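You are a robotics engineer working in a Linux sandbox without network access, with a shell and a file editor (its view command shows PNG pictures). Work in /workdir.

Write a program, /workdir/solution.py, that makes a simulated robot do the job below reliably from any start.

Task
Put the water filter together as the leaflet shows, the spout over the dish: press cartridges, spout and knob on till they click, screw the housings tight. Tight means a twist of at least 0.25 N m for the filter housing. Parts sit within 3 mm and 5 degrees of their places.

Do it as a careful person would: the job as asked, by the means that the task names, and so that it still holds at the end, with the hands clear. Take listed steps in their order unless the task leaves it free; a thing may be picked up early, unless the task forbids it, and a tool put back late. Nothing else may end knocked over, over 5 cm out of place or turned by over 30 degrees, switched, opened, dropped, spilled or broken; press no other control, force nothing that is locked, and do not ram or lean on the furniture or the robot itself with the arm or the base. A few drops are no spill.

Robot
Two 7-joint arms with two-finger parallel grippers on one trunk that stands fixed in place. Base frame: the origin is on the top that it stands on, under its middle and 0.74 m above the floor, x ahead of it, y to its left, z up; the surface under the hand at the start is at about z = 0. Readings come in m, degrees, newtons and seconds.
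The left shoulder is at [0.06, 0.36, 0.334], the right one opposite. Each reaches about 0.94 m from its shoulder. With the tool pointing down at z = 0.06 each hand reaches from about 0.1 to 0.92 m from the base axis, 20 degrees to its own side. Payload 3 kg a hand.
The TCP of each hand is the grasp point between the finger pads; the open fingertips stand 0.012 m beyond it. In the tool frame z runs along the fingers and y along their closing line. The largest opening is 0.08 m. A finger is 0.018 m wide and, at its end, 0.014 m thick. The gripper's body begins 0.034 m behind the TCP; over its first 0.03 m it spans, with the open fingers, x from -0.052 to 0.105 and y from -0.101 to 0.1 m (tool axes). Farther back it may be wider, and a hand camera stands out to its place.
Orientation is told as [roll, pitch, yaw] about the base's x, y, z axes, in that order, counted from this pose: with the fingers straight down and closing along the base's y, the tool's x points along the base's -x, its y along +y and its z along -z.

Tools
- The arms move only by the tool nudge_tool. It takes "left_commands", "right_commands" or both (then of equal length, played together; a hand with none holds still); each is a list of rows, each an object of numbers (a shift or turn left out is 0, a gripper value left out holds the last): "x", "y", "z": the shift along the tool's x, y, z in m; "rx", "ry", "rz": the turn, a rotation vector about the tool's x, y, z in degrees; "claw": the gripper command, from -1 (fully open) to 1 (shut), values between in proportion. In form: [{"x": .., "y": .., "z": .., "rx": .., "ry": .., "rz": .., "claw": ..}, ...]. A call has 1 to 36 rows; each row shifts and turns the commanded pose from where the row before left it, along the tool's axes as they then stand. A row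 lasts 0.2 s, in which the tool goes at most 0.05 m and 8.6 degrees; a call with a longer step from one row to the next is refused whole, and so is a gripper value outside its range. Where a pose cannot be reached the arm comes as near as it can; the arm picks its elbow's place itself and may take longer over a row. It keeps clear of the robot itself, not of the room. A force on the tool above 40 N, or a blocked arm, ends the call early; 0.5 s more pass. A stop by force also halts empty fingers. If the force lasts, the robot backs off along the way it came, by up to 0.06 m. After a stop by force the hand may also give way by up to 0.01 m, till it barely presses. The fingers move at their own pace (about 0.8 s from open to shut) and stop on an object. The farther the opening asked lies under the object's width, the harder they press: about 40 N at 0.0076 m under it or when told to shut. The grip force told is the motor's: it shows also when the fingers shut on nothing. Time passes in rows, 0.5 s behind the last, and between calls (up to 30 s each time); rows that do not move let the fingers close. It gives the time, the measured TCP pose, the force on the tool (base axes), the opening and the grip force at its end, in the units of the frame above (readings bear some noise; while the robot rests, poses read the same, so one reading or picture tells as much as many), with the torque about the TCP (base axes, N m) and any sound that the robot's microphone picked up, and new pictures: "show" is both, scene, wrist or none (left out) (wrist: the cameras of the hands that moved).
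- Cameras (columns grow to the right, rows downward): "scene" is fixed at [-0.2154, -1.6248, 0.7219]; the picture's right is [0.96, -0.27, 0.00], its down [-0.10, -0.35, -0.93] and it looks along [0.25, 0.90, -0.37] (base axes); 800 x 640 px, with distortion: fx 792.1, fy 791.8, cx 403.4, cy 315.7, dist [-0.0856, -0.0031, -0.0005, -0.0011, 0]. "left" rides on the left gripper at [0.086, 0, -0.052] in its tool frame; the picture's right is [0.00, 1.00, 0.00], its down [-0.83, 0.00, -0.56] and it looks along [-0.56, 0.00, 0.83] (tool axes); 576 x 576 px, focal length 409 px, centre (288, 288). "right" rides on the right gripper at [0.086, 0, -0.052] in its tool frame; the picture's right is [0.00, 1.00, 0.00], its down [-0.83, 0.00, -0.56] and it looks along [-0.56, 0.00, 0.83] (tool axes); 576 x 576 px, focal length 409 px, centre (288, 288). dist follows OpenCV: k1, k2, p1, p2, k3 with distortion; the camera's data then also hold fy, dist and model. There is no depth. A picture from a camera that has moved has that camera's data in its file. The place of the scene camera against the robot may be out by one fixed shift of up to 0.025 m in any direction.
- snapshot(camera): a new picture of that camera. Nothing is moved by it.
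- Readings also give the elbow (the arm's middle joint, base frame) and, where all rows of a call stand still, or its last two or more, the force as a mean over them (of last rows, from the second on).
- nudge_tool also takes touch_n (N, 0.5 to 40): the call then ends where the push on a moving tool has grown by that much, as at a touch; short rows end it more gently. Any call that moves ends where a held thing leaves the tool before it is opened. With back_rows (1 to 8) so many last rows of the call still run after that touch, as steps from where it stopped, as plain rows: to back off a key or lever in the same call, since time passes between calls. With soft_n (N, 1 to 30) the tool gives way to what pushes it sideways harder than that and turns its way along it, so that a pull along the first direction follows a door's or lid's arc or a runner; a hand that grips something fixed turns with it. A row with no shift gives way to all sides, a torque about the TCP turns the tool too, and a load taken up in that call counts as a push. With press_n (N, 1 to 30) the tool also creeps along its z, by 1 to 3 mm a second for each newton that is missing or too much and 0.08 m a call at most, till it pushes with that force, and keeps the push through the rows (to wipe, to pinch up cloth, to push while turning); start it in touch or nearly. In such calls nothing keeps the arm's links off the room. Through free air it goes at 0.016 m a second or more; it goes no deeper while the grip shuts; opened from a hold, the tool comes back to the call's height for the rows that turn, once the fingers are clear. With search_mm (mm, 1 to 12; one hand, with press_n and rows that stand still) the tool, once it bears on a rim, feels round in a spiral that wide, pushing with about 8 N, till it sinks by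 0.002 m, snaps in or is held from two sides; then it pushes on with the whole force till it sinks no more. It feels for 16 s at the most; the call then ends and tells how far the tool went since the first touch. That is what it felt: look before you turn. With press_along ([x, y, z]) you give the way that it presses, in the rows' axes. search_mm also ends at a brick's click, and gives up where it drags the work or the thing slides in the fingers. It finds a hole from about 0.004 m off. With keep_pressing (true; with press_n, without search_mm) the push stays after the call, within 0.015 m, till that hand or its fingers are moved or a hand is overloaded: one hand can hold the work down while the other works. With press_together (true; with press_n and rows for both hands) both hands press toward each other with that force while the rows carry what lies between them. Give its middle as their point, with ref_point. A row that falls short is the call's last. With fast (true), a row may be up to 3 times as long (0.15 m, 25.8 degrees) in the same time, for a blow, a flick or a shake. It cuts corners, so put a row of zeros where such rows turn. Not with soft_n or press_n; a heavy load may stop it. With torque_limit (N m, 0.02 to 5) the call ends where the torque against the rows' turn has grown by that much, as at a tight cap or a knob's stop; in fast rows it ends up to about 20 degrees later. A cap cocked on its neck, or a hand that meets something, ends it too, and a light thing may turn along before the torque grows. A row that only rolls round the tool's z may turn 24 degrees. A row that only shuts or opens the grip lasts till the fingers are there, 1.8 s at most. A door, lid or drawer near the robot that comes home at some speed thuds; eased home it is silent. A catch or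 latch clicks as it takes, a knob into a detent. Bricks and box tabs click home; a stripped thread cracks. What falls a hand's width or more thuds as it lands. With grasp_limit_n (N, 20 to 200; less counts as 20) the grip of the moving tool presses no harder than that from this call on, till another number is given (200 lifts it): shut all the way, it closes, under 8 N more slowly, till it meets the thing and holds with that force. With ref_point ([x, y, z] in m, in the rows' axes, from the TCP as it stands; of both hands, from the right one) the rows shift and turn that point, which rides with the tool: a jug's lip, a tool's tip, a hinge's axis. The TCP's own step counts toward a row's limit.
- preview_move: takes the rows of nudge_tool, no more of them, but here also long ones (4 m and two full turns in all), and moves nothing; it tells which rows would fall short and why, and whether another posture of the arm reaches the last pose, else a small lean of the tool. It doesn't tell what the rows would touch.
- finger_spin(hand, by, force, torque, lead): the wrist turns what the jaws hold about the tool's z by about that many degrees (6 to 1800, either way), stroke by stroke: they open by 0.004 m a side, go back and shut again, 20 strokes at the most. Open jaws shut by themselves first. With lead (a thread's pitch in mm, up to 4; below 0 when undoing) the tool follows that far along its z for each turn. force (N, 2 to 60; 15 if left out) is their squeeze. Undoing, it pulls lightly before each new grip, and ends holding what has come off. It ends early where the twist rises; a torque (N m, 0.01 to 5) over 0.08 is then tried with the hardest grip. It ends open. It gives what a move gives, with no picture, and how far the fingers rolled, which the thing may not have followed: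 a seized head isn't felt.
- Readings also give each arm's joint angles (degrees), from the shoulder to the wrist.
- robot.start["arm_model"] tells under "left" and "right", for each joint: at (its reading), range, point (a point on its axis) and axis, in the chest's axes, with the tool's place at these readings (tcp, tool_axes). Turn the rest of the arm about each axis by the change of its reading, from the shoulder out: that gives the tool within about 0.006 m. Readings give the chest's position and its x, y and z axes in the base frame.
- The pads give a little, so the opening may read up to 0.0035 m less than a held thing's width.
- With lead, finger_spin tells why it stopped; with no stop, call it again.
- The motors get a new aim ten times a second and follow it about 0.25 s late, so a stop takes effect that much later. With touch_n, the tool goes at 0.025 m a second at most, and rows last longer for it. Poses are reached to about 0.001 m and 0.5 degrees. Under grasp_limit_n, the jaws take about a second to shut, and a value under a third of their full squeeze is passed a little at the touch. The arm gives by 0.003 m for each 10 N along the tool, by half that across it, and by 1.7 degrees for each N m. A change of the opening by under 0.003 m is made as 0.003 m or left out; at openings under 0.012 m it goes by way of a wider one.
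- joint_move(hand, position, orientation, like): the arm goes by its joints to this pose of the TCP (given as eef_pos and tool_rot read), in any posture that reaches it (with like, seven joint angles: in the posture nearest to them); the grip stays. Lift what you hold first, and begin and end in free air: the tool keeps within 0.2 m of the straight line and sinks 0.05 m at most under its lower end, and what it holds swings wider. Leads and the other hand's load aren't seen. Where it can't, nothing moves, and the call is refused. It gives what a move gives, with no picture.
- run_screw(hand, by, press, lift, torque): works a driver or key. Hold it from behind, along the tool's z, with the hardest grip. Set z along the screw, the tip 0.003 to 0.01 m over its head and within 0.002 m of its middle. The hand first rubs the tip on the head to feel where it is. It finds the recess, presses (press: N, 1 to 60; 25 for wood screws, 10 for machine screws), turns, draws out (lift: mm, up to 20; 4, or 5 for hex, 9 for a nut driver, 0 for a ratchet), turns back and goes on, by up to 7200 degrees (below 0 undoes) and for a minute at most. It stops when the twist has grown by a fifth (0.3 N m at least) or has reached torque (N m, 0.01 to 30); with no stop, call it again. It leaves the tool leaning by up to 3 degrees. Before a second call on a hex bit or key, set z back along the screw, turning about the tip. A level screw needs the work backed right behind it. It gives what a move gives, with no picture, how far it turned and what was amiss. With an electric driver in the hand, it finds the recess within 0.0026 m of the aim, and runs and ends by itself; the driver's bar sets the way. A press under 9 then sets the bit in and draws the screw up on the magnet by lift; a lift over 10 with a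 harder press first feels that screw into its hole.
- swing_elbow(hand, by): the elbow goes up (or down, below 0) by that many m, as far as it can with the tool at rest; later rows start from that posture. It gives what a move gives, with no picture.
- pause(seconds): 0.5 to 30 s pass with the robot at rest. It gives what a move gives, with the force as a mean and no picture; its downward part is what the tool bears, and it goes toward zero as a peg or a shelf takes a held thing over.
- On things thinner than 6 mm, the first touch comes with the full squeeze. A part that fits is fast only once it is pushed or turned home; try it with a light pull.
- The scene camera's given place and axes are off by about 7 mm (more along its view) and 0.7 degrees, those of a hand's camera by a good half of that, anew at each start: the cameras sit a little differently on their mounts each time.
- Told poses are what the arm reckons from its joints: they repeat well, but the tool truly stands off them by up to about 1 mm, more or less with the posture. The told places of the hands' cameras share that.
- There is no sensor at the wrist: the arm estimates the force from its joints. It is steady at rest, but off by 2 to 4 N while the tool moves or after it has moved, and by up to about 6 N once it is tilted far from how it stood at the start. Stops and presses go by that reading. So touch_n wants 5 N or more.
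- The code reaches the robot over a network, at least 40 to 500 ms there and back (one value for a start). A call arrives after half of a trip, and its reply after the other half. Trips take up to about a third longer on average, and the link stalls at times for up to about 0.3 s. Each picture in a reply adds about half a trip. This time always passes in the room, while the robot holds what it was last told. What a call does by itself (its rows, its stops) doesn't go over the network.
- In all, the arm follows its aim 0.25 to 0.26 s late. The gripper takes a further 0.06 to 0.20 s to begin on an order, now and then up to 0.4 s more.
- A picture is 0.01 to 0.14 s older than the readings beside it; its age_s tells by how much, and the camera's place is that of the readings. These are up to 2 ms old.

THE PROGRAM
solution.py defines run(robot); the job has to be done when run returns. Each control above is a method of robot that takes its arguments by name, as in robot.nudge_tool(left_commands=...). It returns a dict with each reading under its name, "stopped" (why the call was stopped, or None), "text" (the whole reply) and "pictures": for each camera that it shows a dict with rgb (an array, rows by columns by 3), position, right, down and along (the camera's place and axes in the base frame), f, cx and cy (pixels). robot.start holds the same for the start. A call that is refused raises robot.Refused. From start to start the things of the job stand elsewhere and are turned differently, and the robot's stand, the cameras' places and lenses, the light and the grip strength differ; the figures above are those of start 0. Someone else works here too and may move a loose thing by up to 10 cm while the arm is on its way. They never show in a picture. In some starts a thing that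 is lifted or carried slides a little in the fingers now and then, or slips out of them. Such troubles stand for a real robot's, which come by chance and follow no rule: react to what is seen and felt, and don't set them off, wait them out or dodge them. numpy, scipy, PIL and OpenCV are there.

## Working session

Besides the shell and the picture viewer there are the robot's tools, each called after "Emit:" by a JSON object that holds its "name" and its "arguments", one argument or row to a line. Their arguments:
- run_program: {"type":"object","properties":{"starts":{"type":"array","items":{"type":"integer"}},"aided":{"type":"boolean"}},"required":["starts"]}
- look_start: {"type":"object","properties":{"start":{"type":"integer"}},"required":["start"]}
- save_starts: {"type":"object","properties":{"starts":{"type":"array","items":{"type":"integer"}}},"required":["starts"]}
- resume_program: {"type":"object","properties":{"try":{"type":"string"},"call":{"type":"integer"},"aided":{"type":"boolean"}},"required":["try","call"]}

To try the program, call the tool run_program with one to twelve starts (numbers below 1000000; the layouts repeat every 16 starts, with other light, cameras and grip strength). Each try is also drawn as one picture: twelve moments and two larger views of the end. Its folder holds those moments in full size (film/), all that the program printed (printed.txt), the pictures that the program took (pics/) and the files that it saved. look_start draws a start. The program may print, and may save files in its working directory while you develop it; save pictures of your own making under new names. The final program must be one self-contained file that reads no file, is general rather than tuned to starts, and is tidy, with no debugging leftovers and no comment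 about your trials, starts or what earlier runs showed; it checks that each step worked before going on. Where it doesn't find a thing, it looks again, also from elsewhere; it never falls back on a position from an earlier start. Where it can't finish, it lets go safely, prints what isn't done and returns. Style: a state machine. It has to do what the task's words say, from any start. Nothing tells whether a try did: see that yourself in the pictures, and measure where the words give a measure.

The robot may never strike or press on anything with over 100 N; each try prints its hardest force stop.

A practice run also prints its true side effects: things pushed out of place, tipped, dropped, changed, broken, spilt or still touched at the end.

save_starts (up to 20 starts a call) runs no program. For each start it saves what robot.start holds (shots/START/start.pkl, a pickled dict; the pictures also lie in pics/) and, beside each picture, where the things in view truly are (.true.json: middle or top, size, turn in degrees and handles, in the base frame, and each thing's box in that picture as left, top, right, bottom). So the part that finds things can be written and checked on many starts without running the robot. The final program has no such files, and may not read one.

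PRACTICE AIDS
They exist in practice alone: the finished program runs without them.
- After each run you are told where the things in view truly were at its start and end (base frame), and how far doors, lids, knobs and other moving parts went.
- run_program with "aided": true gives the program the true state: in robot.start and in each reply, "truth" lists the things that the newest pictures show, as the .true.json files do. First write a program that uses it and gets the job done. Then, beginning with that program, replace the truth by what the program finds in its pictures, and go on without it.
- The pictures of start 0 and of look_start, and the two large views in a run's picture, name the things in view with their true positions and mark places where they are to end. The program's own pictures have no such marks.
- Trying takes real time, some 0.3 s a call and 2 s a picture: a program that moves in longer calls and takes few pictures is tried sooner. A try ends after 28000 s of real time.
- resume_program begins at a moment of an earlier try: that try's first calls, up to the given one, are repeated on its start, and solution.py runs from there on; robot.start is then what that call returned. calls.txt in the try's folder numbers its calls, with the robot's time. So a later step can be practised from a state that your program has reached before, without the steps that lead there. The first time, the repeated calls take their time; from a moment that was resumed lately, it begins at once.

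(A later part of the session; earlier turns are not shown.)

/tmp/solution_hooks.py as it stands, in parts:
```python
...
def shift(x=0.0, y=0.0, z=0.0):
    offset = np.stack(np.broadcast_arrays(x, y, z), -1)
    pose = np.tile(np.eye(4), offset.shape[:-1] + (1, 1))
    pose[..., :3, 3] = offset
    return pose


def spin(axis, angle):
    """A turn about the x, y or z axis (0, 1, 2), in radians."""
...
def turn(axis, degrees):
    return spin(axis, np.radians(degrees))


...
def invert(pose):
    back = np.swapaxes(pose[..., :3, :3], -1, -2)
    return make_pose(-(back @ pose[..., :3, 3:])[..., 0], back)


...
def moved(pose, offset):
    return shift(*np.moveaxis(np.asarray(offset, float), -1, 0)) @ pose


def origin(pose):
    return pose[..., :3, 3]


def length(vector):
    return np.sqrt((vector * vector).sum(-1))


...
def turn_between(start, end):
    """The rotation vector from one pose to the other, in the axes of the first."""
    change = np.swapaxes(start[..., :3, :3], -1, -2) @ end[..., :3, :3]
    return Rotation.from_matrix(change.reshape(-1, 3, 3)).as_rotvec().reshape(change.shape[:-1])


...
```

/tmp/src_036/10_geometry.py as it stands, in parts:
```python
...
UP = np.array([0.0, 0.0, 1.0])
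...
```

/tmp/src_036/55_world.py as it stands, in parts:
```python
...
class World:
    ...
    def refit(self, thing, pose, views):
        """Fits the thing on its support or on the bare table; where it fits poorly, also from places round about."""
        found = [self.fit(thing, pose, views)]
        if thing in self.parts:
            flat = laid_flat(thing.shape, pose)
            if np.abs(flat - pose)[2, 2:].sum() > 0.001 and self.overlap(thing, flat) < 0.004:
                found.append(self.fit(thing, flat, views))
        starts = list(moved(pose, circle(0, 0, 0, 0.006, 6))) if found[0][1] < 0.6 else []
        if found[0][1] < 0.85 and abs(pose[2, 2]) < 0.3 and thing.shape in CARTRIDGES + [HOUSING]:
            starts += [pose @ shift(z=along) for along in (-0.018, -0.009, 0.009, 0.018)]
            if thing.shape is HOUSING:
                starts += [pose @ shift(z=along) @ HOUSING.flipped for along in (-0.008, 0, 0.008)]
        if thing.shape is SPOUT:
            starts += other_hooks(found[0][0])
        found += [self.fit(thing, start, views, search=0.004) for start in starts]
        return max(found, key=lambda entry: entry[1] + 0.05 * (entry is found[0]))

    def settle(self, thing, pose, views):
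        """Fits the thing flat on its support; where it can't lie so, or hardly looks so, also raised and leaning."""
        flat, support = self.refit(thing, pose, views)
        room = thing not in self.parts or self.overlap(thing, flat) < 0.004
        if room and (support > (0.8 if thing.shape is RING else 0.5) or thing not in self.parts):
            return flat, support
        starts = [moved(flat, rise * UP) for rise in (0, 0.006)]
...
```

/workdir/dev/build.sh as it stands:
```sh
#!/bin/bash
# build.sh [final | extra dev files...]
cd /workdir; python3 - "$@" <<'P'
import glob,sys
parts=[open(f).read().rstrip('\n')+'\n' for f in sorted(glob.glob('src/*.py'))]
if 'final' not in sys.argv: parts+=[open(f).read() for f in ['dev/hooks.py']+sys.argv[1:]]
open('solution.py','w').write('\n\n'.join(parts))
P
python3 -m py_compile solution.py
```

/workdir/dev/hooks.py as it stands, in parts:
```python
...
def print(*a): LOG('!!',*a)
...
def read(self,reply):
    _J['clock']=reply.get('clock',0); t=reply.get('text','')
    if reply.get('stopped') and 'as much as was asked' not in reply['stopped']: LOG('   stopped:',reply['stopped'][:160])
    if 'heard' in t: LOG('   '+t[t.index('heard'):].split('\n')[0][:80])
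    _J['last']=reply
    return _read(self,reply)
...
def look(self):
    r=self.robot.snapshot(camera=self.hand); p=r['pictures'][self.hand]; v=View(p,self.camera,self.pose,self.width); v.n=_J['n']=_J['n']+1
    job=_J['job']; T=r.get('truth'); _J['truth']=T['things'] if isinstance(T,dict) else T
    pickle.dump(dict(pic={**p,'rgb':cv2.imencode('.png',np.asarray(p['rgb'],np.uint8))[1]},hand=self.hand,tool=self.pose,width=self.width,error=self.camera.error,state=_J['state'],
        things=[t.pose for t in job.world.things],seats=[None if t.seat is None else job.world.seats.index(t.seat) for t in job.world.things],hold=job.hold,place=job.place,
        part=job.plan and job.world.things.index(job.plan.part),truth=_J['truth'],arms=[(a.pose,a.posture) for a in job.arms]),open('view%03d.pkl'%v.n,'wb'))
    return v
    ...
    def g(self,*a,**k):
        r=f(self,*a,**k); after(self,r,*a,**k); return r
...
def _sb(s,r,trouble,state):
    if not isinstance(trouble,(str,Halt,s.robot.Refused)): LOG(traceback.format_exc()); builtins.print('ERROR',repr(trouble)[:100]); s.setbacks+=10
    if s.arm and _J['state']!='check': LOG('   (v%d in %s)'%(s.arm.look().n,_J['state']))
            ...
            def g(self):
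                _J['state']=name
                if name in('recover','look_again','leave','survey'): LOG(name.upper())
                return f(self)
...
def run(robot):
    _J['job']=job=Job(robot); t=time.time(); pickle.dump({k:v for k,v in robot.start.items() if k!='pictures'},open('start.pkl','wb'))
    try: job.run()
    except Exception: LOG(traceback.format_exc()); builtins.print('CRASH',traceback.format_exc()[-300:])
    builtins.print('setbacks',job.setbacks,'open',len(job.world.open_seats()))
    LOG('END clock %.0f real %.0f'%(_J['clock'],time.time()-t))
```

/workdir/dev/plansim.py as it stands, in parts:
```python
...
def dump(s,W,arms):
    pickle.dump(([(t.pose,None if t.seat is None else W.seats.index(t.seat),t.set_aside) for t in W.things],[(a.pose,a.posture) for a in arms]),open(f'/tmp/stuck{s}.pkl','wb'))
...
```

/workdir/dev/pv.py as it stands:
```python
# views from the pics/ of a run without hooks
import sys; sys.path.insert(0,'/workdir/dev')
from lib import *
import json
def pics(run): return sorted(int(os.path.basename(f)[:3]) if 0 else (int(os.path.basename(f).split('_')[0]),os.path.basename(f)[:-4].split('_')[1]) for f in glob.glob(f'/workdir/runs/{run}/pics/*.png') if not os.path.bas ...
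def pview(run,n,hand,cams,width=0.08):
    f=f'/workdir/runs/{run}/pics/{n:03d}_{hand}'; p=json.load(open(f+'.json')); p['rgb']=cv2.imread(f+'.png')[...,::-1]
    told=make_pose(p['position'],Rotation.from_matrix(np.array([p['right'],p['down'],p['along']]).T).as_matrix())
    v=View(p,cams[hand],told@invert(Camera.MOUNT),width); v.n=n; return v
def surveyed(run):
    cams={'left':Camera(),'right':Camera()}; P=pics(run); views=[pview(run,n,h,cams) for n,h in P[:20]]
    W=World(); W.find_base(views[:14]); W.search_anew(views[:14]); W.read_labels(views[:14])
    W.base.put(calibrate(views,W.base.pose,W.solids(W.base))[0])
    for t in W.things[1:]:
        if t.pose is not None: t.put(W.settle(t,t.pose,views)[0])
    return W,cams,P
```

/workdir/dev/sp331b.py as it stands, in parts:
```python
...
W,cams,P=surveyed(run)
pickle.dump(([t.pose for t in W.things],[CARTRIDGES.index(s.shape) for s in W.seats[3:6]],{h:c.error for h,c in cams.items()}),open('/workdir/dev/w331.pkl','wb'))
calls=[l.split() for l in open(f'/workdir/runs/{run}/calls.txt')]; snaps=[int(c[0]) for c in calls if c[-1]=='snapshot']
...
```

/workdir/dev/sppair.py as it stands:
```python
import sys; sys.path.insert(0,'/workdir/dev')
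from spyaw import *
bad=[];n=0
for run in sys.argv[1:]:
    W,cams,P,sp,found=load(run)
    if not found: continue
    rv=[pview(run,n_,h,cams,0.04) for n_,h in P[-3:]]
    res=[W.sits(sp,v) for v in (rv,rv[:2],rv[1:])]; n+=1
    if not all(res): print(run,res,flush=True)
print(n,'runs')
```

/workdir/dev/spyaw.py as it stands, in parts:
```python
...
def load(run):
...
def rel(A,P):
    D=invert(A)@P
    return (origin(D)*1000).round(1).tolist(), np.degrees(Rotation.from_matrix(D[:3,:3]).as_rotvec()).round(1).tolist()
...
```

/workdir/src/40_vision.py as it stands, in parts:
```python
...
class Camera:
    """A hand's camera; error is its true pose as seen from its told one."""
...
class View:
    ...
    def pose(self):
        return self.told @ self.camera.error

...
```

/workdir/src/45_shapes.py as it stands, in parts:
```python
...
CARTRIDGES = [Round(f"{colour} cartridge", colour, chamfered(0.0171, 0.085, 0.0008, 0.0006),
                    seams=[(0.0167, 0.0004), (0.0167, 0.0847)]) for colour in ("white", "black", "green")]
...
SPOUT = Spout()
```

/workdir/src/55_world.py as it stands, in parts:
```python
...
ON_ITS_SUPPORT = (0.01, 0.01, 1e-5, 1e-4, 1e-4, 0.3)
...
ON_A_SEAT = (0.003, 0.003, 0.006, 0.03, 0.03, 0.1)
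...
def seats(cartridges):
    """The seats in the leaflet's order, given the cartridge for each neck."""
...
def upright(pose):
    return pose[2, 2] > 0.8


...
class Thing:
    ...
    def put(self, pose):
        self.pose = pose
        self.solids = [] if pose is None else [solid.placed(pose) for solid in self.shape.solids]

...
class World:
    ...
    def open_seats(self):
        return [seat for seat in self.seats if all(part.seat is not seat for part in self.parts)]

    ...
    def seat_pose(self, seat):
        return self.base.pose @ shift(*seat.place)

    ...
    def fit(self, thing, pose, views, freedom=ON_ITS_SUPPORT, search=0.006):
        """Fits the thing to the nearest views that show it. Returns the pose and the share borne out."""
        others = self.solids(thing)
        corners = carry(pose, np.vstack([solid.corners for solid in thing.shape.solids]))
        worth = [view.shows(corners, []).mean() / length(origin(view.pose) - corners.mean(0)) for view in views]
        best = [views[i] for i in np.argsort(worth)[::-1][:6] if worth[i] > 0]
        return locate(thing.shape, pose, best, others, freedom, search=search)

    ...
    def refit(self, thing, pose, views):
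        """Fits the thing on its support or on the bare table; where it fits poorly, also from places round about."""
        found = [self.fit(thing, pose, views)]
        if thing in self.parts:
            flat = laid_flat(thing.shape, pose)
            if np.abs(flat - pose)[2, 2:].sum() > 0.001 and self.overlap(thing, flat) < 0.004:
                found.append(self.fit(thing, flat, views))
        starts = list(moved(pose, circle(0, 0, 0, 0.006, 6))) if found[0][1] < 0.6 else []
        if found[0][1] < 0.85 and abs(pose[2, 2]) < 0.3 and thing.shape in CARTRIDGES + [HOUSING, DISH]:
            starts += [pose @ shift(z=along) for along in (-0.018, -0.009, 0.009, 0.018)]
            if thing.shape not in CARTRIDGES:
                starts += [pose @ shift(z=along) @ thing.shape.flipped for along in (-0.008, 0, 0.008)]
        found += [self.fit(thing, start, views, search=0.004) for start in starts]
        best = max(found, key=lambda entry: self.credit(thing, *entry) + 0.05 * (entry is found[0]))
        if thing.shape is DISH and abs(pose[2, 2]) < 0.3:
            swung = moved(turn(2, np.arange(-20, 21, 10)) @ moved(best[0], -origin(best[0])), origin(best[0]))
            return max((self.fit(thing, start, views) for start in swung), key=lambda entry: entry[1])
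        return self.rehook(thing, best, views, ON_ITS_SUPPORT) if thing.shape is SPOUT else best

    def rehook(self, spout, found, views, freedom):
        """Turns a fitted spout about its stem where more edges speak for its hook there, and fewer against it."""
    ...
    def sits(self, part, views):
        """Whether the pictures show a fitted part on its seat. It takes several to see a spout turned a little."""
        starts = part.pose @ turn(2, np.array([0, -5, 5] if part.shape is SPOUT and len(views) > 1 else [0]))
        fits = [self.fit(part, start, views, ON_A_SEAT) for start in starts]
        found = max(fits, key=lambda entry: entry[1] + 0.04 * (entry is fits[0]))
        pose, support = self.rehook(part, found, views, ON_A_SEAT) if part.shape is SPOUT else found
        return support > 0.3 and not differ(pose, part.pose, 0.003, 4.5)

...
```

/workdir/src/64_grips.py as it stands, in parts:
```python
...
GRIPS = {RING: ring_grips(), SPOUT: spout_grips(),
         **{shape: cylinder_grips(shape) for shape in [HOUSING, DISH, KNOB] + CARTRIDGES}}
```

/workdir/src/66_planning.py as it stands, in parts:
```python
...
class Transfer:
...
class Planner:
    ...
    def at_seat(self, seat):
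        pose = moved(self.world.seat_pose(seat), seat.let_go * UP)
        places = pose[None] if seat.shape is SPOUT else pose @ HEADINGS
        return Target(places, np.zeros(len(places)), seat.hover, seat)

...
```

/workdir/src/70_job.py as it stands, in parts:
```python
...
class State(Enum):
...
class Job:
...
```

View /workdir/v/a.png

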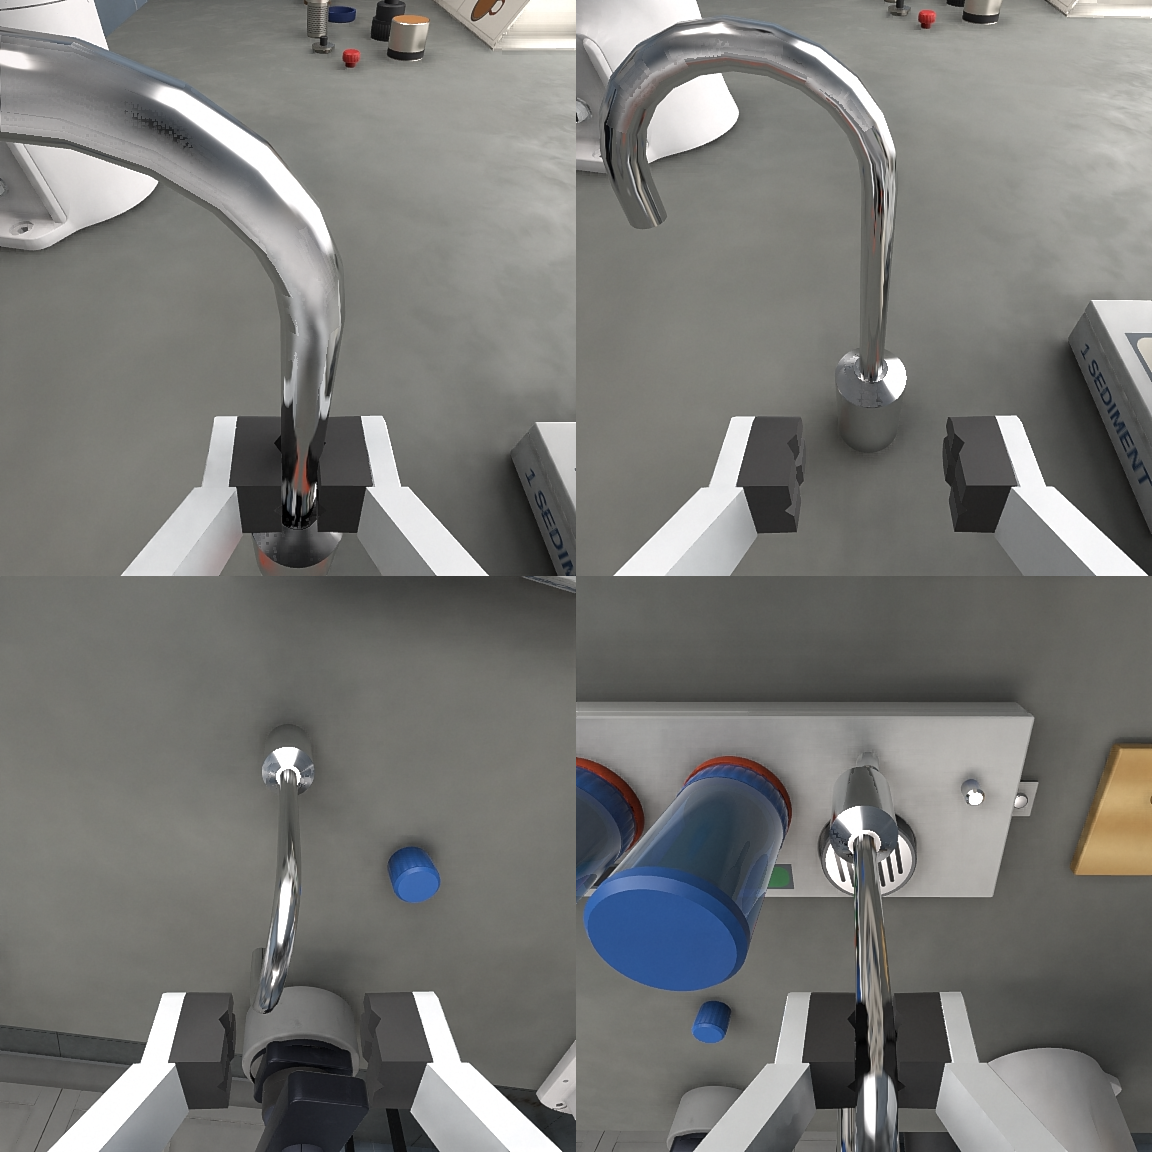

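```bash
cd /workdir && cat dev/hooks.py; cat > dev/x_resume.py <<'EOF'
def run(robot):
    st=pickle.load(open('/workdir/shots/331/start.pkl','rb'))
    class R:
        def __getattr__(s,k): return getattr(robot,k)
    r=R(); r.start={**st,**robot.nudge_tool(left_commands=[{}])}
    _J['job']=job=Job(r); W=job.world; pickle.dump({k:v for k,v in r.start.items() if k!='pictures'},open('start.pkl','wb'))
    poses,order,errs=pickle.load(open('/workdir/dev/w331.pkl','rb'))
    for t,p in zip(W.things,poses): t.put(p)
    W.seats=seats([CARTRIDGES[i] for i in order])
    MODE=open('/workdir/dev/mode').read().strip()
    for seat in W.seats[:10 if MODE=='align' else 12]:
        part=[p for p in W.parts if p.shape is seat.shape and p.seat is None][0]; part.seat=seat; part.put(W.seat_pose(seat))
    for a in job.arms: a.camera.error=errs[a.hand]; a.camera.calibrated=True
    arm=job.arm=job.arms[0]; sp=W.parts[-1]
    if MODE=='align':
        target=job.planner.at_seat(W.seats[10]); job.place=target.places[0]
        grip=min((g for g in GRIPS[SPOUT] if g.fits),key=lambda g: length(turn_between(arm.pose,job.place@g.tool)))
        job.plan=Transfer(arm,sp,arm.pose,grip,0.03,target,None,None); job.hold=grip.tool; job.goal=job.place@job.hold
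        sp.put(arm.pose@invert(job.hold))
    real=job.survey
    def first(): job.survey=real; return State.ALIGN if MODE=='align' else State.REVIEW
    job.survey=first
    job.run(); builtins.print('setbacks',job.setbacks,'open',len(W.open_seats()))
EOF
echo align > dev/mode; bash dev/build.sh dev/x_resume.py; sed -n '803,810p;858,864p' runs/084_start331/calls.txt; sed -n 40,110p src/60_arm.py; cat /tmp/o1
```

```text
# ---- development hooks ----
import pickle, time, traceback, builtins
_log=open('log.txt','w'); _J={'n':0,'clock':0,'calls':0,'truth':None,'state':''}
def LOG(*a): _log.write(' '.join(str(x) for x in a)+'\n'); _log.flush()
def mm(v): return '('+' '.join('%.1f'%x for x in np.ravel(v)*1000)+')'
np.set_printoptions(suppress=True)
MOST_SETBACKS=20
def print(*a): LOG('!!',*a)
_read=Arm.read
def read(self,reply):
    _J['clock']=reply.get('clock',0); t=reply.get('text','')
    if reply.get('stopped') and 'as much as was asked' not in reply['stopped']: LOG('   stopped:',reply['stopped'][:160])
    if 'heard' in t: LOG('   '+t[t.index('heard'):].split('\n')[0][:80])
    _J['last']=reply
    return _read(self,reply)
Arm.read=read
def look(self):
    r=self.robot.snapshot(camera=self.hand); p=r['pictures'][self.hand]; v=View(p,self.camera,self.pose,self.width); v.n=_J['n']=_J['n']+1
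    job=_J['job']; T=r.get('truth'); _J['truth']=T['things'] if isinstance(T,dict) else T
    pickle.dump(dict(pic={**p,'rgb':cv2.imencode('.png',np.asarray(p['rgb'],np.uint8))[1]},hand=self.hand,tool=self.pose,width=self.width,error=self.camera.error,state=_J['state'],
        things=[t.pose for t in job.world.things],seats=[None if t.seat is None else job.world.seats.index(t.seat) for t in job.world.things],hold=job.hold,place=job.place,
        part=job.plan and job.world.things.index(job.plan.part),truth=_J['truth'],arms=[(a.pose,a.posture) for a in job.arms]),open('view%03d.pkl'%v.n,'wb'))
    return v
Arm.look=look
_fit=fit
def fit(shape,pose,views,solids,freedom,frame=None,search=0.006):
    out,sup=_fit(shape,pose,views,solids,freedom,frame,search)
    if _J['state']=='align':
        F=np.eye(4) if frame is None else frame; c=lambda P: carry(P,shape.middle[None])[0]; tr=''
        if _J['truth'] and shape is not BASE:
            t=min(_J['truth'],key=lambda t: length(np.array(t['centre'])-c(out))); tr='truth-fit '+mm(np.array(t['centre'])-c(out))
        if shape is not BASE or sup<0.6 or length(c(out)-c(pose))>0.0008: LOG('   v%s fit %s d%s rot%s sup %.2f'%(views[0].n if views else '-',shape.name[:5],mm((c(out)-c(pose))@F[:3,:3]),np.degrees(Rotation.from_matrix(F[:3,:3].T@out[:3,:3]@pose[:3,:3].T@F[:3,:3]).as_rotvec()).round().astype(int),sup),tr)
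    return out,sup
def _wrap(cls,name,after):
    f=getattr(cls,name)
    def g(self,*a,**k):
        r=f(self,*a,**k); after(self,r,*a,**k); return r
    setattr(cls,name,g)
_wrap(Arm,'feel',lambda s,r,pose,*a,**k: LOG('   feel off',mm(origin(s.pose)-origin(pose))) if _J['state']!='approach' and not (_J['state'] in('fit','set_down') and pose[2,3]-_J['job'].goal[2,3]>0.015) or r>0.002 else None)
_wrap(Arm,'press',lambda s,r,f,**k: LOG('   press',f,k or '','h %.1f'%(1000*_J['job'].height()),_J['last']['text'].partition('since the first')[2].split('\n')[0] if k else ''))
_wrap(Arm,"grip",lambda s,r,w,*a: LOG('   width %.4f'%s.width) if w==0 else None)
_wrap(Arm,'hop',lambda s,r,q: LOG('   hop err' if np.abs(s.posture-q).max()<0.1 else '!! hop off',np.degrees(np.abs(s.posture-q)).max().round()))
_hop=Arm.hop
def _h(s,q):
    try: _hop(s,q)
    except s.robot.Refused: LOG('   hop refused',s.hand,np.degrees(s.posture).round(),np.degrees(q).round(),origin(s.pose).round(2),origin(s.chain.tool(q)).round(2)); raise
Arm.hop=_h
_wrap(World,'orient',lambda s,r,p,v: LOG('   orient %s %.2f'%(p.shape.name[:5],r)) if p.shape not in(RING,SPOUT) and r<1 and (len(v)==1 or abs(r)<1) else None)
_wrap(Arm,'twist',lambda s,r,*a: LOG('   screwed',a,r,'h %.1f'%(1000*_J['job'].height()),[l for l in _J['last']['text'].split('\n') if 'roll' in l or 'twist' in l][:1]))
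def _settled(s,r,thing,pose,views,state='check'):
    if _J['state']!=state: return
    c=lambda P: carry(P,thing.shape.middle[None])[0]; tr=''
    if _J['truth']: tr='truth-fit '+mm(min((np.array(t['centre'])-c(r[0]) for t in _J['truth']),key=length))
    LOG('   v%d %s d%s turn %.0f sup %.2f'%(views[0].n,state[:5],mm(c(r[0])-c(pose)),np.degrees(np.arccos(np.clip(r[0][:3,2]@pose[:3,2],-1,1))),r[1]),tr)
def _seatfit(s,r,thing,pose,views,freedom=None,*a,**k):
    if freedom is ON_A_SEAT and (_J['state'] in('check','review') and thing.shape is not SPOUT or r[1]>0.55):
        LOG('   v%d seatfit %s %s d%s turn %.1f s %.2f'%(views[0].n if views else 0,_J['state'],thing.shape.name[:5],mm(origin(r[0])-origin(pose)),np.degrees(length(turn_between(pose,r[0]))),r[1]))
_wrap(World,'fit',_seatfit)
_wrap(World,'settle',_settled); _wrap(World,'refit',lambda *a: _settled(*a,'approach'))
def _plan(s,p,**k):
    if p is None: return LOG('NO PLAN')
    d='%s %s at %s'%(p.arm.hand,p.part.shape.name,p.part.middle.round(3))
    if isinstance(p,Tamp): LOG('PLAN %.0fs tamp'%_J['clock'],d)
    elif isinstance(p,Push): LOG('PLAN %.0fs push'%_J['clock'],d,p.offset.round(3),p.tool[:3,2].round(2))
    else: LOG('PLAN %.0fs'%_J['clock'],d,'grip z%.0f tilt %.0f'%(p.grip.tool[2,3]*1000,math.degrees(math.acos(np.clip(-p.grip.tool[2,2],-1,1)))),'-> seat' if p.target.seat else '-> up' if upright(p.target.places[0]) else '-> lie')
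_wrap(Planner,'next_plan',_plan)
def _surveyed(s,r):
    LOG('SURVEYED',[x.shape.name[:5] for x in s.world.seats[3:6]],'missing',[t.shape.name for t in s.world.things if t.pose is None],'base',None if s.world.base.pose is None else mm(origin(s.world.base.pose)),[mm(origin(a.camera.error)) for a in s.arms])
_wrap(Job,'survey',_surveyed)
def _sb(s,r,trouble,state):
    if not isinstance(trouble,(str,Halt,s.robot.Refused)): LOG(traceback.format_exc()); builtins.print('ERROR',repr(trouble)[:100]); s.setbacks+=10
    if s.arm and _J['state']!='check': LOG('   (v%d in %s)'%(s.arm.look().n,_J['state']))
_wrap(Job,'setback',_sb)
def in_reach(self,poses,*onward):
    marks=np.unique(np.linspace(0,len(poses)-1,24).round().astype(int)); P=np.array([*poses[marks],*onward])
    t=self.robot.preview_move(**{f"{self.hand}_commands":self.rows(P)})['text']
    if 'every row is in reach' in t: return True
    _J['pv']=_J.get('pv',0)+1; pickle.dump((self.hand,self.posture,P,t),open('preview%d.pkl'%_J['pv'],'wb'))
    LOG('   preview',_J['pv'],'of',len(P),t[:230].replace('\n',' ')); return False
Arm.in_reach=in_reach
for _s in State:
    if _s is not State.END:
        def _mk(name,f):
            def g(self):
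                _J['state']=name
                if name in('recover','look_again','leave','survey'): LOG(name.upper())
                return f(self)
            return g
        setattr(Job,_s.name.lower(),_mk(_s.name.lower(),getattr(Job,_s.name.lower())))
def run(robot):
    _J['job']=job=Job(robot); t=time.time(); pickle.dump({k:v for k,v in robot.start.items() if k!='pictures'},open('start.pkl','wb'))
    try: job.run()
    except Exception: LOG(traceback.format_exc()); builtins.print('CRASH',traceback.format_exc()[-300:])
    builtins.print('setbacks',job.setbacks,'open',len(job.world.open_seats()))
    LOG('END clock %.0f real %.0f'%(_J['clock'],time.time()-t))
803 1810.7 s nudge_tool
804 1812.1 s nudge_tool
805 1814.0 s nudge_tool
806 1814.2 s preview_move
807 1821.5 s nudge_tool
808 1821.6 s snapshot
809 1822.9 s nudge_tool
810 1824.2 s nudge_tool
858 1909.1 s preview_move
859 1916.9 s nudge_tool
860 1917.9 s nudge_tool
861 1918.0 s snapshot
862 1919.3 s preview_move
863 1927.1 s nudge_tool
864 1930.5 s nudge_tool
def tips_height(tools, width):
    balls = carry_balls(tools, hand_balls(width)[:-len(PALM)])
    return (balls[..., 2] - balls[..., 3]).min(-1)


class Arm:
    def __init__(self, robot, hand):
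        self.robot, self.hand, self.side = robot, hand, 1 if hand == "left" else -1
        self.chain = Chain(robot.start["arm_model"][hand], np.array(robot.start["chest position"]))
        self.camera, self.clicked, self.stuck = Camera(), False, False
        self.park = shift(0.25, 0.72 * self.side, 0.46) @ turn(2, 50 * self.side) @ TOOL_DOWN
        self.read(robot.start)

    def read(self, reply):
        rotation = Rotation.from_euler("xyz", reply[f"{self.hand}_tool_rot"], degrees=True).as_matrix()
        self.pose = make_pose(reply[f"{self.hand}_eef_pos"], rotation) @ TOOL_DOWN
        self.posture = self.chain.posture(np.array(reply[f"{self.hand}_joint angles"]))
        self.width = reply[f"{self.hand}_width"]
        heard = reply.get("text", "").partition("heard:")[2].partition("\n")[0]
        if "snap" in heard or "pop" in heard:
            self.clicked = heard.rfind("snap") > heard.rfind("pop")
        return reply

    @property
    def parked(self):
        return length(origin(self.pose) - origin(self.park)) < 0.05

    def easiest(self, pose):
        postures = self.chain.solve(pose)
        return postures[self.chain.strain(postures).argmin()]

    def link_balls(self, postures):
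        frames = self.chain.frames(postures)
        return np.concatenate([carry_balls(frames[..., i, :, :], balls * [1, 1 if i % 2 else -self.side, 1, 1])
                               for i, balls in LINK_BALLS.items()], -2)

    def rows(self, poses):
        steps = invert(np.concatenate([self.pose[None], poses[:-1]])) @ poses
        numbers = np.hstack([origin(steps), np.degrees(turn_between(np.eye(4), steps))])
        return [dict(zip(("x", "y", "z", "rx", "ry", "rz"), row)) for row in numbers.tolist()]

    def nudge(self, rows, **options):
        return self.read(self.robot.nudge_tool(**{f"{self.hand}_commands": rows}, **options))

    def in_reach(self, poses, *onward):
        """Asks the robot whether the arm can follow the poses without meeting its own body."""
        marks = np.unique(np.linspace(0, len(poses) - 1, 24).round().astype(int))
        reply = self.robot.preview_move(**{f"{self.hand}_commands": self.rows(np.array([*poses[marks], *onward]))})
        return "every row is in reach" in reply["text"]

    def travel(self, poses, step=BRISK, exactly=True):
        rows = self.rows(polyline([self.pose, *poses], step, 8.4)) + [{}, {}]
        for first in range(0, len(rows), 36):
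            reply = self.nudge(rows[first:first + 36])
            if reply["stopped"]:
                raise Halt(reply["stopped"])
        if exactly and differ(self.pose, poses[-1], 0.012, 3.5):
            raise Halt("the arm fell short")

    def go(self, pose, step=0.03):
        self.travel(line(self.pose, pose, step))

    def rise(self, height):
        self.go(moved(self.pose, height * UP))

    def follow(self, route, *onward, step=BRISK):
        """Takes the route, after making sure that the arm can go on to the poses behind it."""
        for leg in route.legs:
            last = leg is route.legs[-1]
            if last and route.hop is not None:
                stages = math.ceil(np.abs(route.hop - self.posture).max())
```

```bash
cd /workdir && cat /tmp/o1; cat > dev/spapp.py <<'EOF'
import sys; sys.path.insert(0,'/workdir/dev')
from spyaw import *
# approach picture before the spout's last grasp: heading found by refit, and by starts turned a little
for run in sys.argv[1:]:
    W,cams,P,sp,found=load(run)
    if not found: continue
    k,g,tool=found; sp.seat=None
    v=pview(run,*P[k-1],cams,0.03); T=v.pose@invert(Camera.MOUNT)
    A=T@invert(g.tool); A=moved(A,-A[2,3]*UP); A=shift(*origin(A))@spin(2,math.atan2(A[1,0],A[0,0]))
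    sp.put(A)
    R,s=W.refit(sp,A,[v])
    F=[W.fit(sp,R@turn(2,y),[v]) for y in (-12,-8,-4,0,4,8,12)]
    b=max(F,key=lambda e:e[1])
    print(run,P[k-1][0],f'h {T[2,3]:.3f} refit {rel(A,R)[0][:2]} {rel(A,R)[1][2]}({s:.2f}) best {rel(R,b[0])[1][2]} |',' '.join(f'{rel(R,Q)[1][2]}({s:.2f})' for Q,s in F),flush=True)
EOF
R=$(cd runs; ls -d 072_* 074_* 084_*)
python3 dev/spapp.py $(echo $R | tr ' ' '\n' | awk 'NR%2') > /tmp/o3 2>&1 & python3 dev/spapp.py $(echo $R | tr ' ' '\n' | awk 'NR%2==0') > /tmp/o4 2>&1; wait; sort /tmp/o3 /tmp/o4; cat /tmp/o1
```

```text
072_start307 624 h 0.188 refit [-1.2, 1.2] 2.4(0.75) best 0.0 | -7.0(0.62) -0.1(0.75) -0.0(0.75) 0.0(0.75) 0.0(0.75) 3.1(0.60) 10.0(0.57)
072_start308 809 h 0.183 refit [-0.2, 3.1] 0.7(0.77) best -0.0 | -10.1(0.65) -7.7(0.62) -0.0(0.77) -0.0(0.77) 0.0(0.77) 0.1(0.77) 7.5(0.58)
072_start309 617 h 0.189 refit [-3.1, 4.7] 1.3(0.67) best 0.0 | -8.6(0.50) -7.6(0.52) 0.0(0.66) 0.0(0.66) 0.0(0.66) 0.1(0.66) 0.1(0.66)
072_start310 513 h 0.190 refit [0.6, 3.3] 1.8(0.71) best 0.1 | -6.1(0.60) 0.1(0.69) 0.3(0.68) 0.3(0.68) 0.3(0.68) 5.7(0.55) 6.6(0.56)
072_start311 612 h 0.189 refit [0.5, -3.5] -0.7(0.58) best -0.1 | -9.7(0.51) -7.1(0.48) -0.1(0.56) -0.1(0.55) 0.1(0.56) 1.0(0.55) 10.8(0.47)
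072_start312 775 h 0.190 refit [-5.2, -4.0] 2.9(0.65) best 0.0 | -8.1(0.54) -3.7(0.55) -0.1(0.66) -0.0(0.65) 0.0(0.66) 5.3(0.59) 9.8(0.56)
072_start313 656 h 0.190 refit [-5.7, -3.5] 2.7(0.79) best 0.1 | -0.0(0.79) -0.0(0.79) -0.0(0.79) -0.0(0.79) 0.0(0.79) 0.0(0.79) 0.1(0.79)
072_start314 699 h 0.177 refit [1.8, 0.0] 2.2(0.65) best -0.0 | -7.9(0.49) -0.0(0.65) -0.0(0.65) 0.0(0.65) 3.6(0.53) 7.3(0.53) 11.5(0.51)
072_start315 641 h 0.184 refit [1.6, -1.1] 1.0(0.75) best -0.0 | -0.0(0.75) -0.0(0.75) -0.0(0.75) 0.0(0.75) 0.0(0.75) 0.0(0.75) 7.4(0.61)
072_start316 579 h 0.183 refit [4.4, -5.3] -0.2(0.75) best -0.2 | -5.6(0.61) -0.2(0.77) -0.0(0.76) -0.0(0.77) 0.0(0.75) 0.3(0.74) 6.1(0.63)
072_start317 650 h 0.187 refit [-2.2, -0.1] 1.7(0.71) best -0.0 | -10.1(0.57) -4.3(0.62) -0.0(0.71) -0.0(0.71) 0.1(0.71) 0.2(0.69) 0.3(0.69)
072_start318 571 h 0.186 refit [-2.4, 6.2] 3.0(0.62) best -0.0 | -1.7(0.57) -0.0(0.62) 0.0(0.62) 0.0(0.62) 2.3(0.51) 5.3(0.47) 9.4(0.49)
074_start320 610 h 0.187 refit [-1.8, 2.3] 0.6(0.63) best 0.1 | -11.6(0.50) -4.1(0.52) -0.0(0.64) 0.1(0.64) 0.1(0.65) 4.1(0.56) 5.2(0.58)
074_start321 743 h 0.182 refit [-0.3, 1.2] -5.4(0.67) best 0.2 | -7.6(0.56) -0.9(0.64) -0.5(0.65) 0.1(0.67) 0.2(0.67) 0.1(0.67) 9.1(0.54)
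074_start322 710 h 0.186 refit [3.5, 1.6] 0.1(0.60) best 0.2 | -9.2(0.47) -3.5(0.49) -0.0(0.59) -0.0(0.59) 0.0(0.59) 0.2(0.61) 4.1(0.51)
074_start324 735 h 0.192 refit [-2.2, 7.0] 1.6(0.72) best -0.7 | -7.8(0.61) -0.7(0.76) -0.5(0.75) -0.1(0.73) 0.3(0.73) 2.1(0.67) 5.7(0.62)
074_start325 705 h 0.189 refit [1.4, -3.1] -2.4(0.59) best 0.2 | -2.7(0.49) -0.6(0.61) -0.1(0.58) 0.1(0.60) 0.1(0.61) 0.2(0.61) 0.2(0.64)
074_start326 963 h 0.190 refit [4.0, -1.3] -0.6(0.77) best -0.0 | -12.9(0.30) -7.0(0.33) -1.1(0.56) -0.0(0.73) 1.3(0.51) 6.7(0.33) 11.4(0.27)
074_start327 685 h 0.189 refit [-2.6, -0.6] -1.4(0.48) best -0.0 | -8.3(0.46) -7.4(0.46) -0.0(0.48) -0.0(0.48) 0.3(0.48) 3.1(0.45) 7.4(0.37)
074_start328 747 h 0.184 refit [-2.7, -2.0] -1.1(0.71) best -0.0 | -6.5(0.52) -0.1(0.71) -0.0(0.72) -0.0(0.71) -0.0(0.71) 0.0(0.71) 10.0(0.57)
074_start329 654 h 0.180 refit [2.0, -2.6] -3.0(0.59) best 0.7 | -1.7(0.58) -1.6(0.57) -1.3(0.58) 0.7(0.62) 0.7(0.62) 0.7(0.62) 0.7(0.62)
074_start330 649 h 0.188 refit [-2.1, -1.9] 2.3(0.44) best -0.2 | -8.7(0.32) -0.2(0.44) -0.2(0.44) -0.2(0.44) 3.8(0.33) 8.5(0.38) 9.9(0.32)
084_start331 859 h 0.180 refit [6.8, -0.1] -20.4(0.64) best 7.9 | -1.7(0.59) -0.2(0.64) 0.7(0.63) 7.9(0.69) 7.9(0.70) 7.9(0.70) 12.1(0.60)
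084_start332 548 h 0.186 refit [0.1, -0.5] 0.2(0.72) best 0.1 | -6.5(0.63) -0.1(0.72) -0.0(0.72) 0.0(0.72) 0.1(0.72) 0.1(0.72) 4.4(0.63)
084_start333 673 h 0.186 refit [-0.3, 2.0] -0.2(0.57) best -1.0 | -10.4(0.47) -3.4(0.57) -2.0(0.58) -1.9(0.58) -1.0(0.59) -0.0(0.58) 3.7(0.50)
084_start334 932 h 0.184 refit [-3.1, 1.4] 2.7(0.71) best -0.1 | -0.1(0.72) -0.0(0.71) -0.0(0.71) 0.0(0.71) 0.0(0.71) 6.9(0.59) 8.4(0.56)
084_start335 541 h 0.189 refit [-4.4, 2.3] 1.5(0.58) best -0.0 | -8.6(0.45) -0.0(0.59) -0.0(0.59) 0.0(0.59) 0.0(0.59) 0.0(0.59) 12.8(0.44)
084_start336 600 h 0.188 refit [-3.6, -4.9] -0.2(0.56) best -0.1 | -10.3(0.48) -5.8(0.48) -0.1(0.59) -0.0(0.58) -0.1(0.58) 0.0(0.58) 0.1(0.58)
084_start337 522 h 0.188 refit [-6.5, -0.5] 0.8(0.50) best -0.1 | -9.2(0.34) -0.1(0.51) -0.1(0.51) -0.1(0.51) -0.1(0.51) -0.0(0.50) 12.9(0.39)
084_start338 640 h 0.187 refit [-2.3, 4.7] 2.0(0.61) best 1.0 | -7.3(0.46) -0.3(0.56) -0.3(0.55) -0.2(0.55) 1.0(0.57) 8.3(0.47) 10.0(0.46)
084_start339 561 h 0.191 refit [-5.0, 1.0] 2.2(0.72) best -0.0 | -6.7(0.56) -0.0(0.72) 0.0(0.72) 0.0(0.72) 0.0(0.72) 0.1(0.72) 10.2(0.54)
084_start340 737 h 0.185 refit [-1.2, -1.9] 0.7(0.78) best 0.0 | -11.6(0.65) -9.0(0.62) -0.0(0.78) 0.0(0.78) 0.0(0.78) 0.0(0.78) 0.0(0.78)
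084_start341 581 h 0.188 refit [-5.1, -3.5] 1.9(0.63) best 0.6 | -10.3(0.50) -8.9(0.50) -0.0(0.63) -0.1(0.62) 0.2(0.63) 0.6(0.64) 1.4(0.61)
084_start342 634 h 0.186 refit [-8.4, 2.4] 2.1(0.63) best 0.1 | 0.1(0.75) 0.1(0.75) 0.1(0.75) 0.1(0.75) 0.1(0.74) 0.3(0.74) 0.7(0.68)
```

```bash
cd /workdir && python3 - <<'EOF'
s=open('src/55_world.py').read()
old='''        """Whether the pictures show a fitted part on its seat. It takes several to see a spout turned a little."""
        starts = part.pose @ turn(2, np.array([0, -5, 5] if part.shape is SPOUT and len(views) > 1 else [0]))
        fits = [self.fit(part, start, views, ON_A_SEAT) for start in starts]
        found = max(fits, key=lambda entry: entry[1] + 0.04 * (entry is fits[0]))
        pose, support = self.rehook(part, found, views, ON_A_SEAT) if part.shape is SPOUT else found
'''
new='''        """Whether the pictures show a fitted part on its seat. It takes several to see a spout turned a little."""
        found = self.fit(part, part.pose, views, ON_A_SEAT)
        if part.shape is SPOUT and len(views) > 1:
            found = self.swivel(part, found, views, ON_A_SEAT)
        pose, support = self.rehook(part, found, views, ON_A_SEAT) if part.shape is SPOUT else found
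'''
assert old in s; s=s.replace(old,new)
old='''        return self.rehook(thing, best, views, ON_ITS_SUPPORT) if thing.shape is SPOUT else best

'''
new='''        if thing.shape is SPOUT:
            return self.swivel(thing, self.rehook(thing, best, views, ON_ITS_SUPPORT), views, ON_ITS_SUPPORT)
        return best

    def swivel(self, spout, found, views, freedom):
        """Fits a standing spout also from headings a little to either side, as a fit can stop short of its hook."""
        starts = found[0] @ turn(2, np.array([-6, 6])) if upright(found[0]) else []
        fits = [found] + [self.fit(spout, start, views, freedom) for start in starts]
        return max(fits, key=lambda entry: entry[1] + 0.03 * (entry is found))

'''
assert old in s; s=s.replace(old,new); open('src/55_world.py','w').write(s)
EOF
R=$(cd runs; ls -d 06[5-7]_* 072_* 074_* 084_*); cat /tmp/o1; pkill -f sppair
python3 dev/sppair.py $R > /tmp/o1 2>&1 &
python3 dev/spapp.py $R > /tmp/o3 2>&1; wait; cut -d'|' -f1 /tmp/o3 | awk '{b=$NF; if (b>1.2||b<-1.2||$1~/331/) print} END{print NR" approaches"}'; cat /tmp/o1
```

```text
084_start331 859 h 0.180 refit [7.0, -0.1] -12.5(0.70) best -0.0 
68 approaches
084_start331 [False, False, False]
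68 runs
```

```bash
cd /workdir && echo review > dev/mode && bash dev/build.sh dev/x_resume.py
```

```text
(no output)
```

Emit:
{"name": "resume_program", "arguments": {
  "try": "084_start331",
  "call": 864
}}

```text
start 331: the program ran to its end; ended at 2133 s after 99 calls; force stops 1, the hardest at 40 N; side effects: none; picture: runs/086_start331/film.png
truly, at the start (base frame, m): seal ring middle [0.248, 0.044, 0.004], turned -7.0 degrees; seal ring middle [0.182, -0.059, 0.004], turned -52.0 degrees; seal ring middle [0.306, -0.1, 0.004], turned 95.0 degrees; drip dish middle [0.306, -0.302, 0.01], turned -94.0 degrees; sediment cartridge middle [0.327, -0.006, 0.017], turned -86.0 degrees; filter housing middle [0.308, 0.165, 0.028], turned -172.0 degrees; carbon cartridge middle [0.512, 0.242, 0.017], turned -63.0 degrees; filter housing middle [0.329, 0.31, 0.028], turned -142.0 degrees; mineral cartridge middle [0.331, 0.079, 0.043], turned 179.0 degrees; filter housing middle [0.155, 0.129, 0.028], turned -106.0 degrees; spout middle [0.18, -0.17, 0.009], turned -154.0 degrees; tap knob middle [0.524, -0.107, 0.013], turned 123.0 degrees; leaflet middle [0.663, -0.108, 0.133], turned -88.0 degrees; spout rest middle [0.4, -0.35, 0.014], turned -90.0 degrees
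truly, at the end (base frame, m): seal ring middle [0.417, 0.07, 0.034], turned -7.0 degrees; seal ring middle [0.418, -0.015, 0.034], turned -52.0 degrees; seal ring middle [0.418, -0.1, 0.034], turned 87.0 degrees; drip dish middle [0.388, -0.173, 0.032], turned 10.0 degrees; filter housing middle [0.418, -0.1, 0.087], turned 176.0 degrees; filter housing middle [0.418, -0.015, 0.087], turned -32.0 degrees; filter housing middle [0.418, 0.07, 0.087], turned -99.0 degrees; spout middle [0.421, -0.171, 0.105], turned -92.0 degrees; tap knob middle [0.43, -0.228, 0.043], turned 1.0 degrees
setbacks 2 open 0
```

```bash
cd /workdir; d=$(ls -d runs/085*); cat $d/log.txt | cut -c1-170 | grep -v seatfit | head -70
```

```text
ls: cannot access 'runs/085*': No such file or directory
cat: /log.txt: No such file or directory
```

```bash
cd /workdir && bash dev/build.sh final && cp solution.py keep/solution_087.py && rm -rf keep/src_087 && cp -r src keep/src_087 && diff keep/solution_084.py solution.py; awk 'length>120' solution.py | wc -l; grep -c "pickle\|open(" solution.py; cut -c1-150 runs/086_start331/log.txt | grep -v seatfit | head -40
```

```text
1153c1153,1161
<         return self.rehook(thing, best, views, ON_ITS_SUPPORT) if thing.shape is SPOUT else best
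---
>         if thing.shape is SPOUT:
>             return self.swivel(thing, self.rehook(thing, best, views, ON_ITS_SUPPORT), views, ON_ITS_SUPPORT)
>         return best
> 
>     def swivel(self, spout, found, views, freedom):
>         """Fits a standing spout also from headings a little to either side, as a fit can stop short of its hook."""
>         starts = found[0] @ turn(2, np.array([-6, 6])) if upright(found[0]) else []
>         fits = [found] + [self.fit(spout, start, views, freedom) for start in starts]
>         return max(fits, key=lambda entry: entry[1] + 0.03 * (entry is found))
1187c1195
<         """Whether the pictures show a fitted part on its seat."""
---
>         """Whether the pictures show a fitted part on its seat. It takes several to see a spout turned a little."""
1188a1197,1198
>         if part.shape is SPOUT and len(views) > 1:
>             found = self.swivel(part, found, views, ON_A_SEAT)
2307a2318,2327
> def well_held(shape, pose, support):
>     """Whether a part that is seen at this pose in the tool's frame can go onto its seat.
> 
>     The pads hold a spout's hook in their middle plane. One that is out of it may be turned about its stem as well.
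>     """
>     if shape is SPOUT:
>         return support >= 0.5 and abs(pose[1, 3]) < 0.0015
>     return support >= 0.3
> 
> 
2534c2554
<         if seat and part.set_aside < 2 and support < (0.5 if part.shape is SPOUT else 0.3):
---
>         if seat and part.set_aside < 2 and not well_held(part.shape, invert(arm.pose) @ pose, support):
0
4
!! Setback: the spout has left its seat
   (v4 in review)
LOOK_AGAIN
PLAN 1984s left spout at [ 0.461 -0.189  0.128] grip z125 tilt 0 -> seat
   v9 appro d(-0.5 0.5 -0.0) turn 0 sup 0.50 
   width 0.0086
   stopped: stopped in row 3 (left hand): the held thing left the tool; the commanded pose is now the measured one
!! Setback: stopped in row 3 (left hand): the held thing left the tool; the commanded pose is now the measured one
   (v10 in grasp)
RECOVER
   feel off (-0.4 0.1 0.0)
LOOK_AGAIN
PLAN 2041s right spout at [ 0.423 -0.161  0.112] grip z125 tilt 0 -> seat
   v15 appro d(-2.6 -6.7 -0.0) turn 0 sup 0.56 
PLAN 2063s right spout at [ 0.421 -0.168  0.112] grip z125 tilt 0 -> seat
   v16 appro d(-0.5 -2.5 -0.0) turn 0 sup 0.61 
   width 0.0083
   heard: pop
   v17 fit spout d(0.6 0.3 -3.2) rot[1 0 0] sup 0.62 
   v17 fit base d(0.4 0.7 -0.1) rot[0 0 0] sup 0.96 
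   feel off (0.4 -0.2 12.4)
   press 15  h 10.2 
   press 22  h 10.1 
   heard: snap
   press 30  h 8.8 
LEAVE
```

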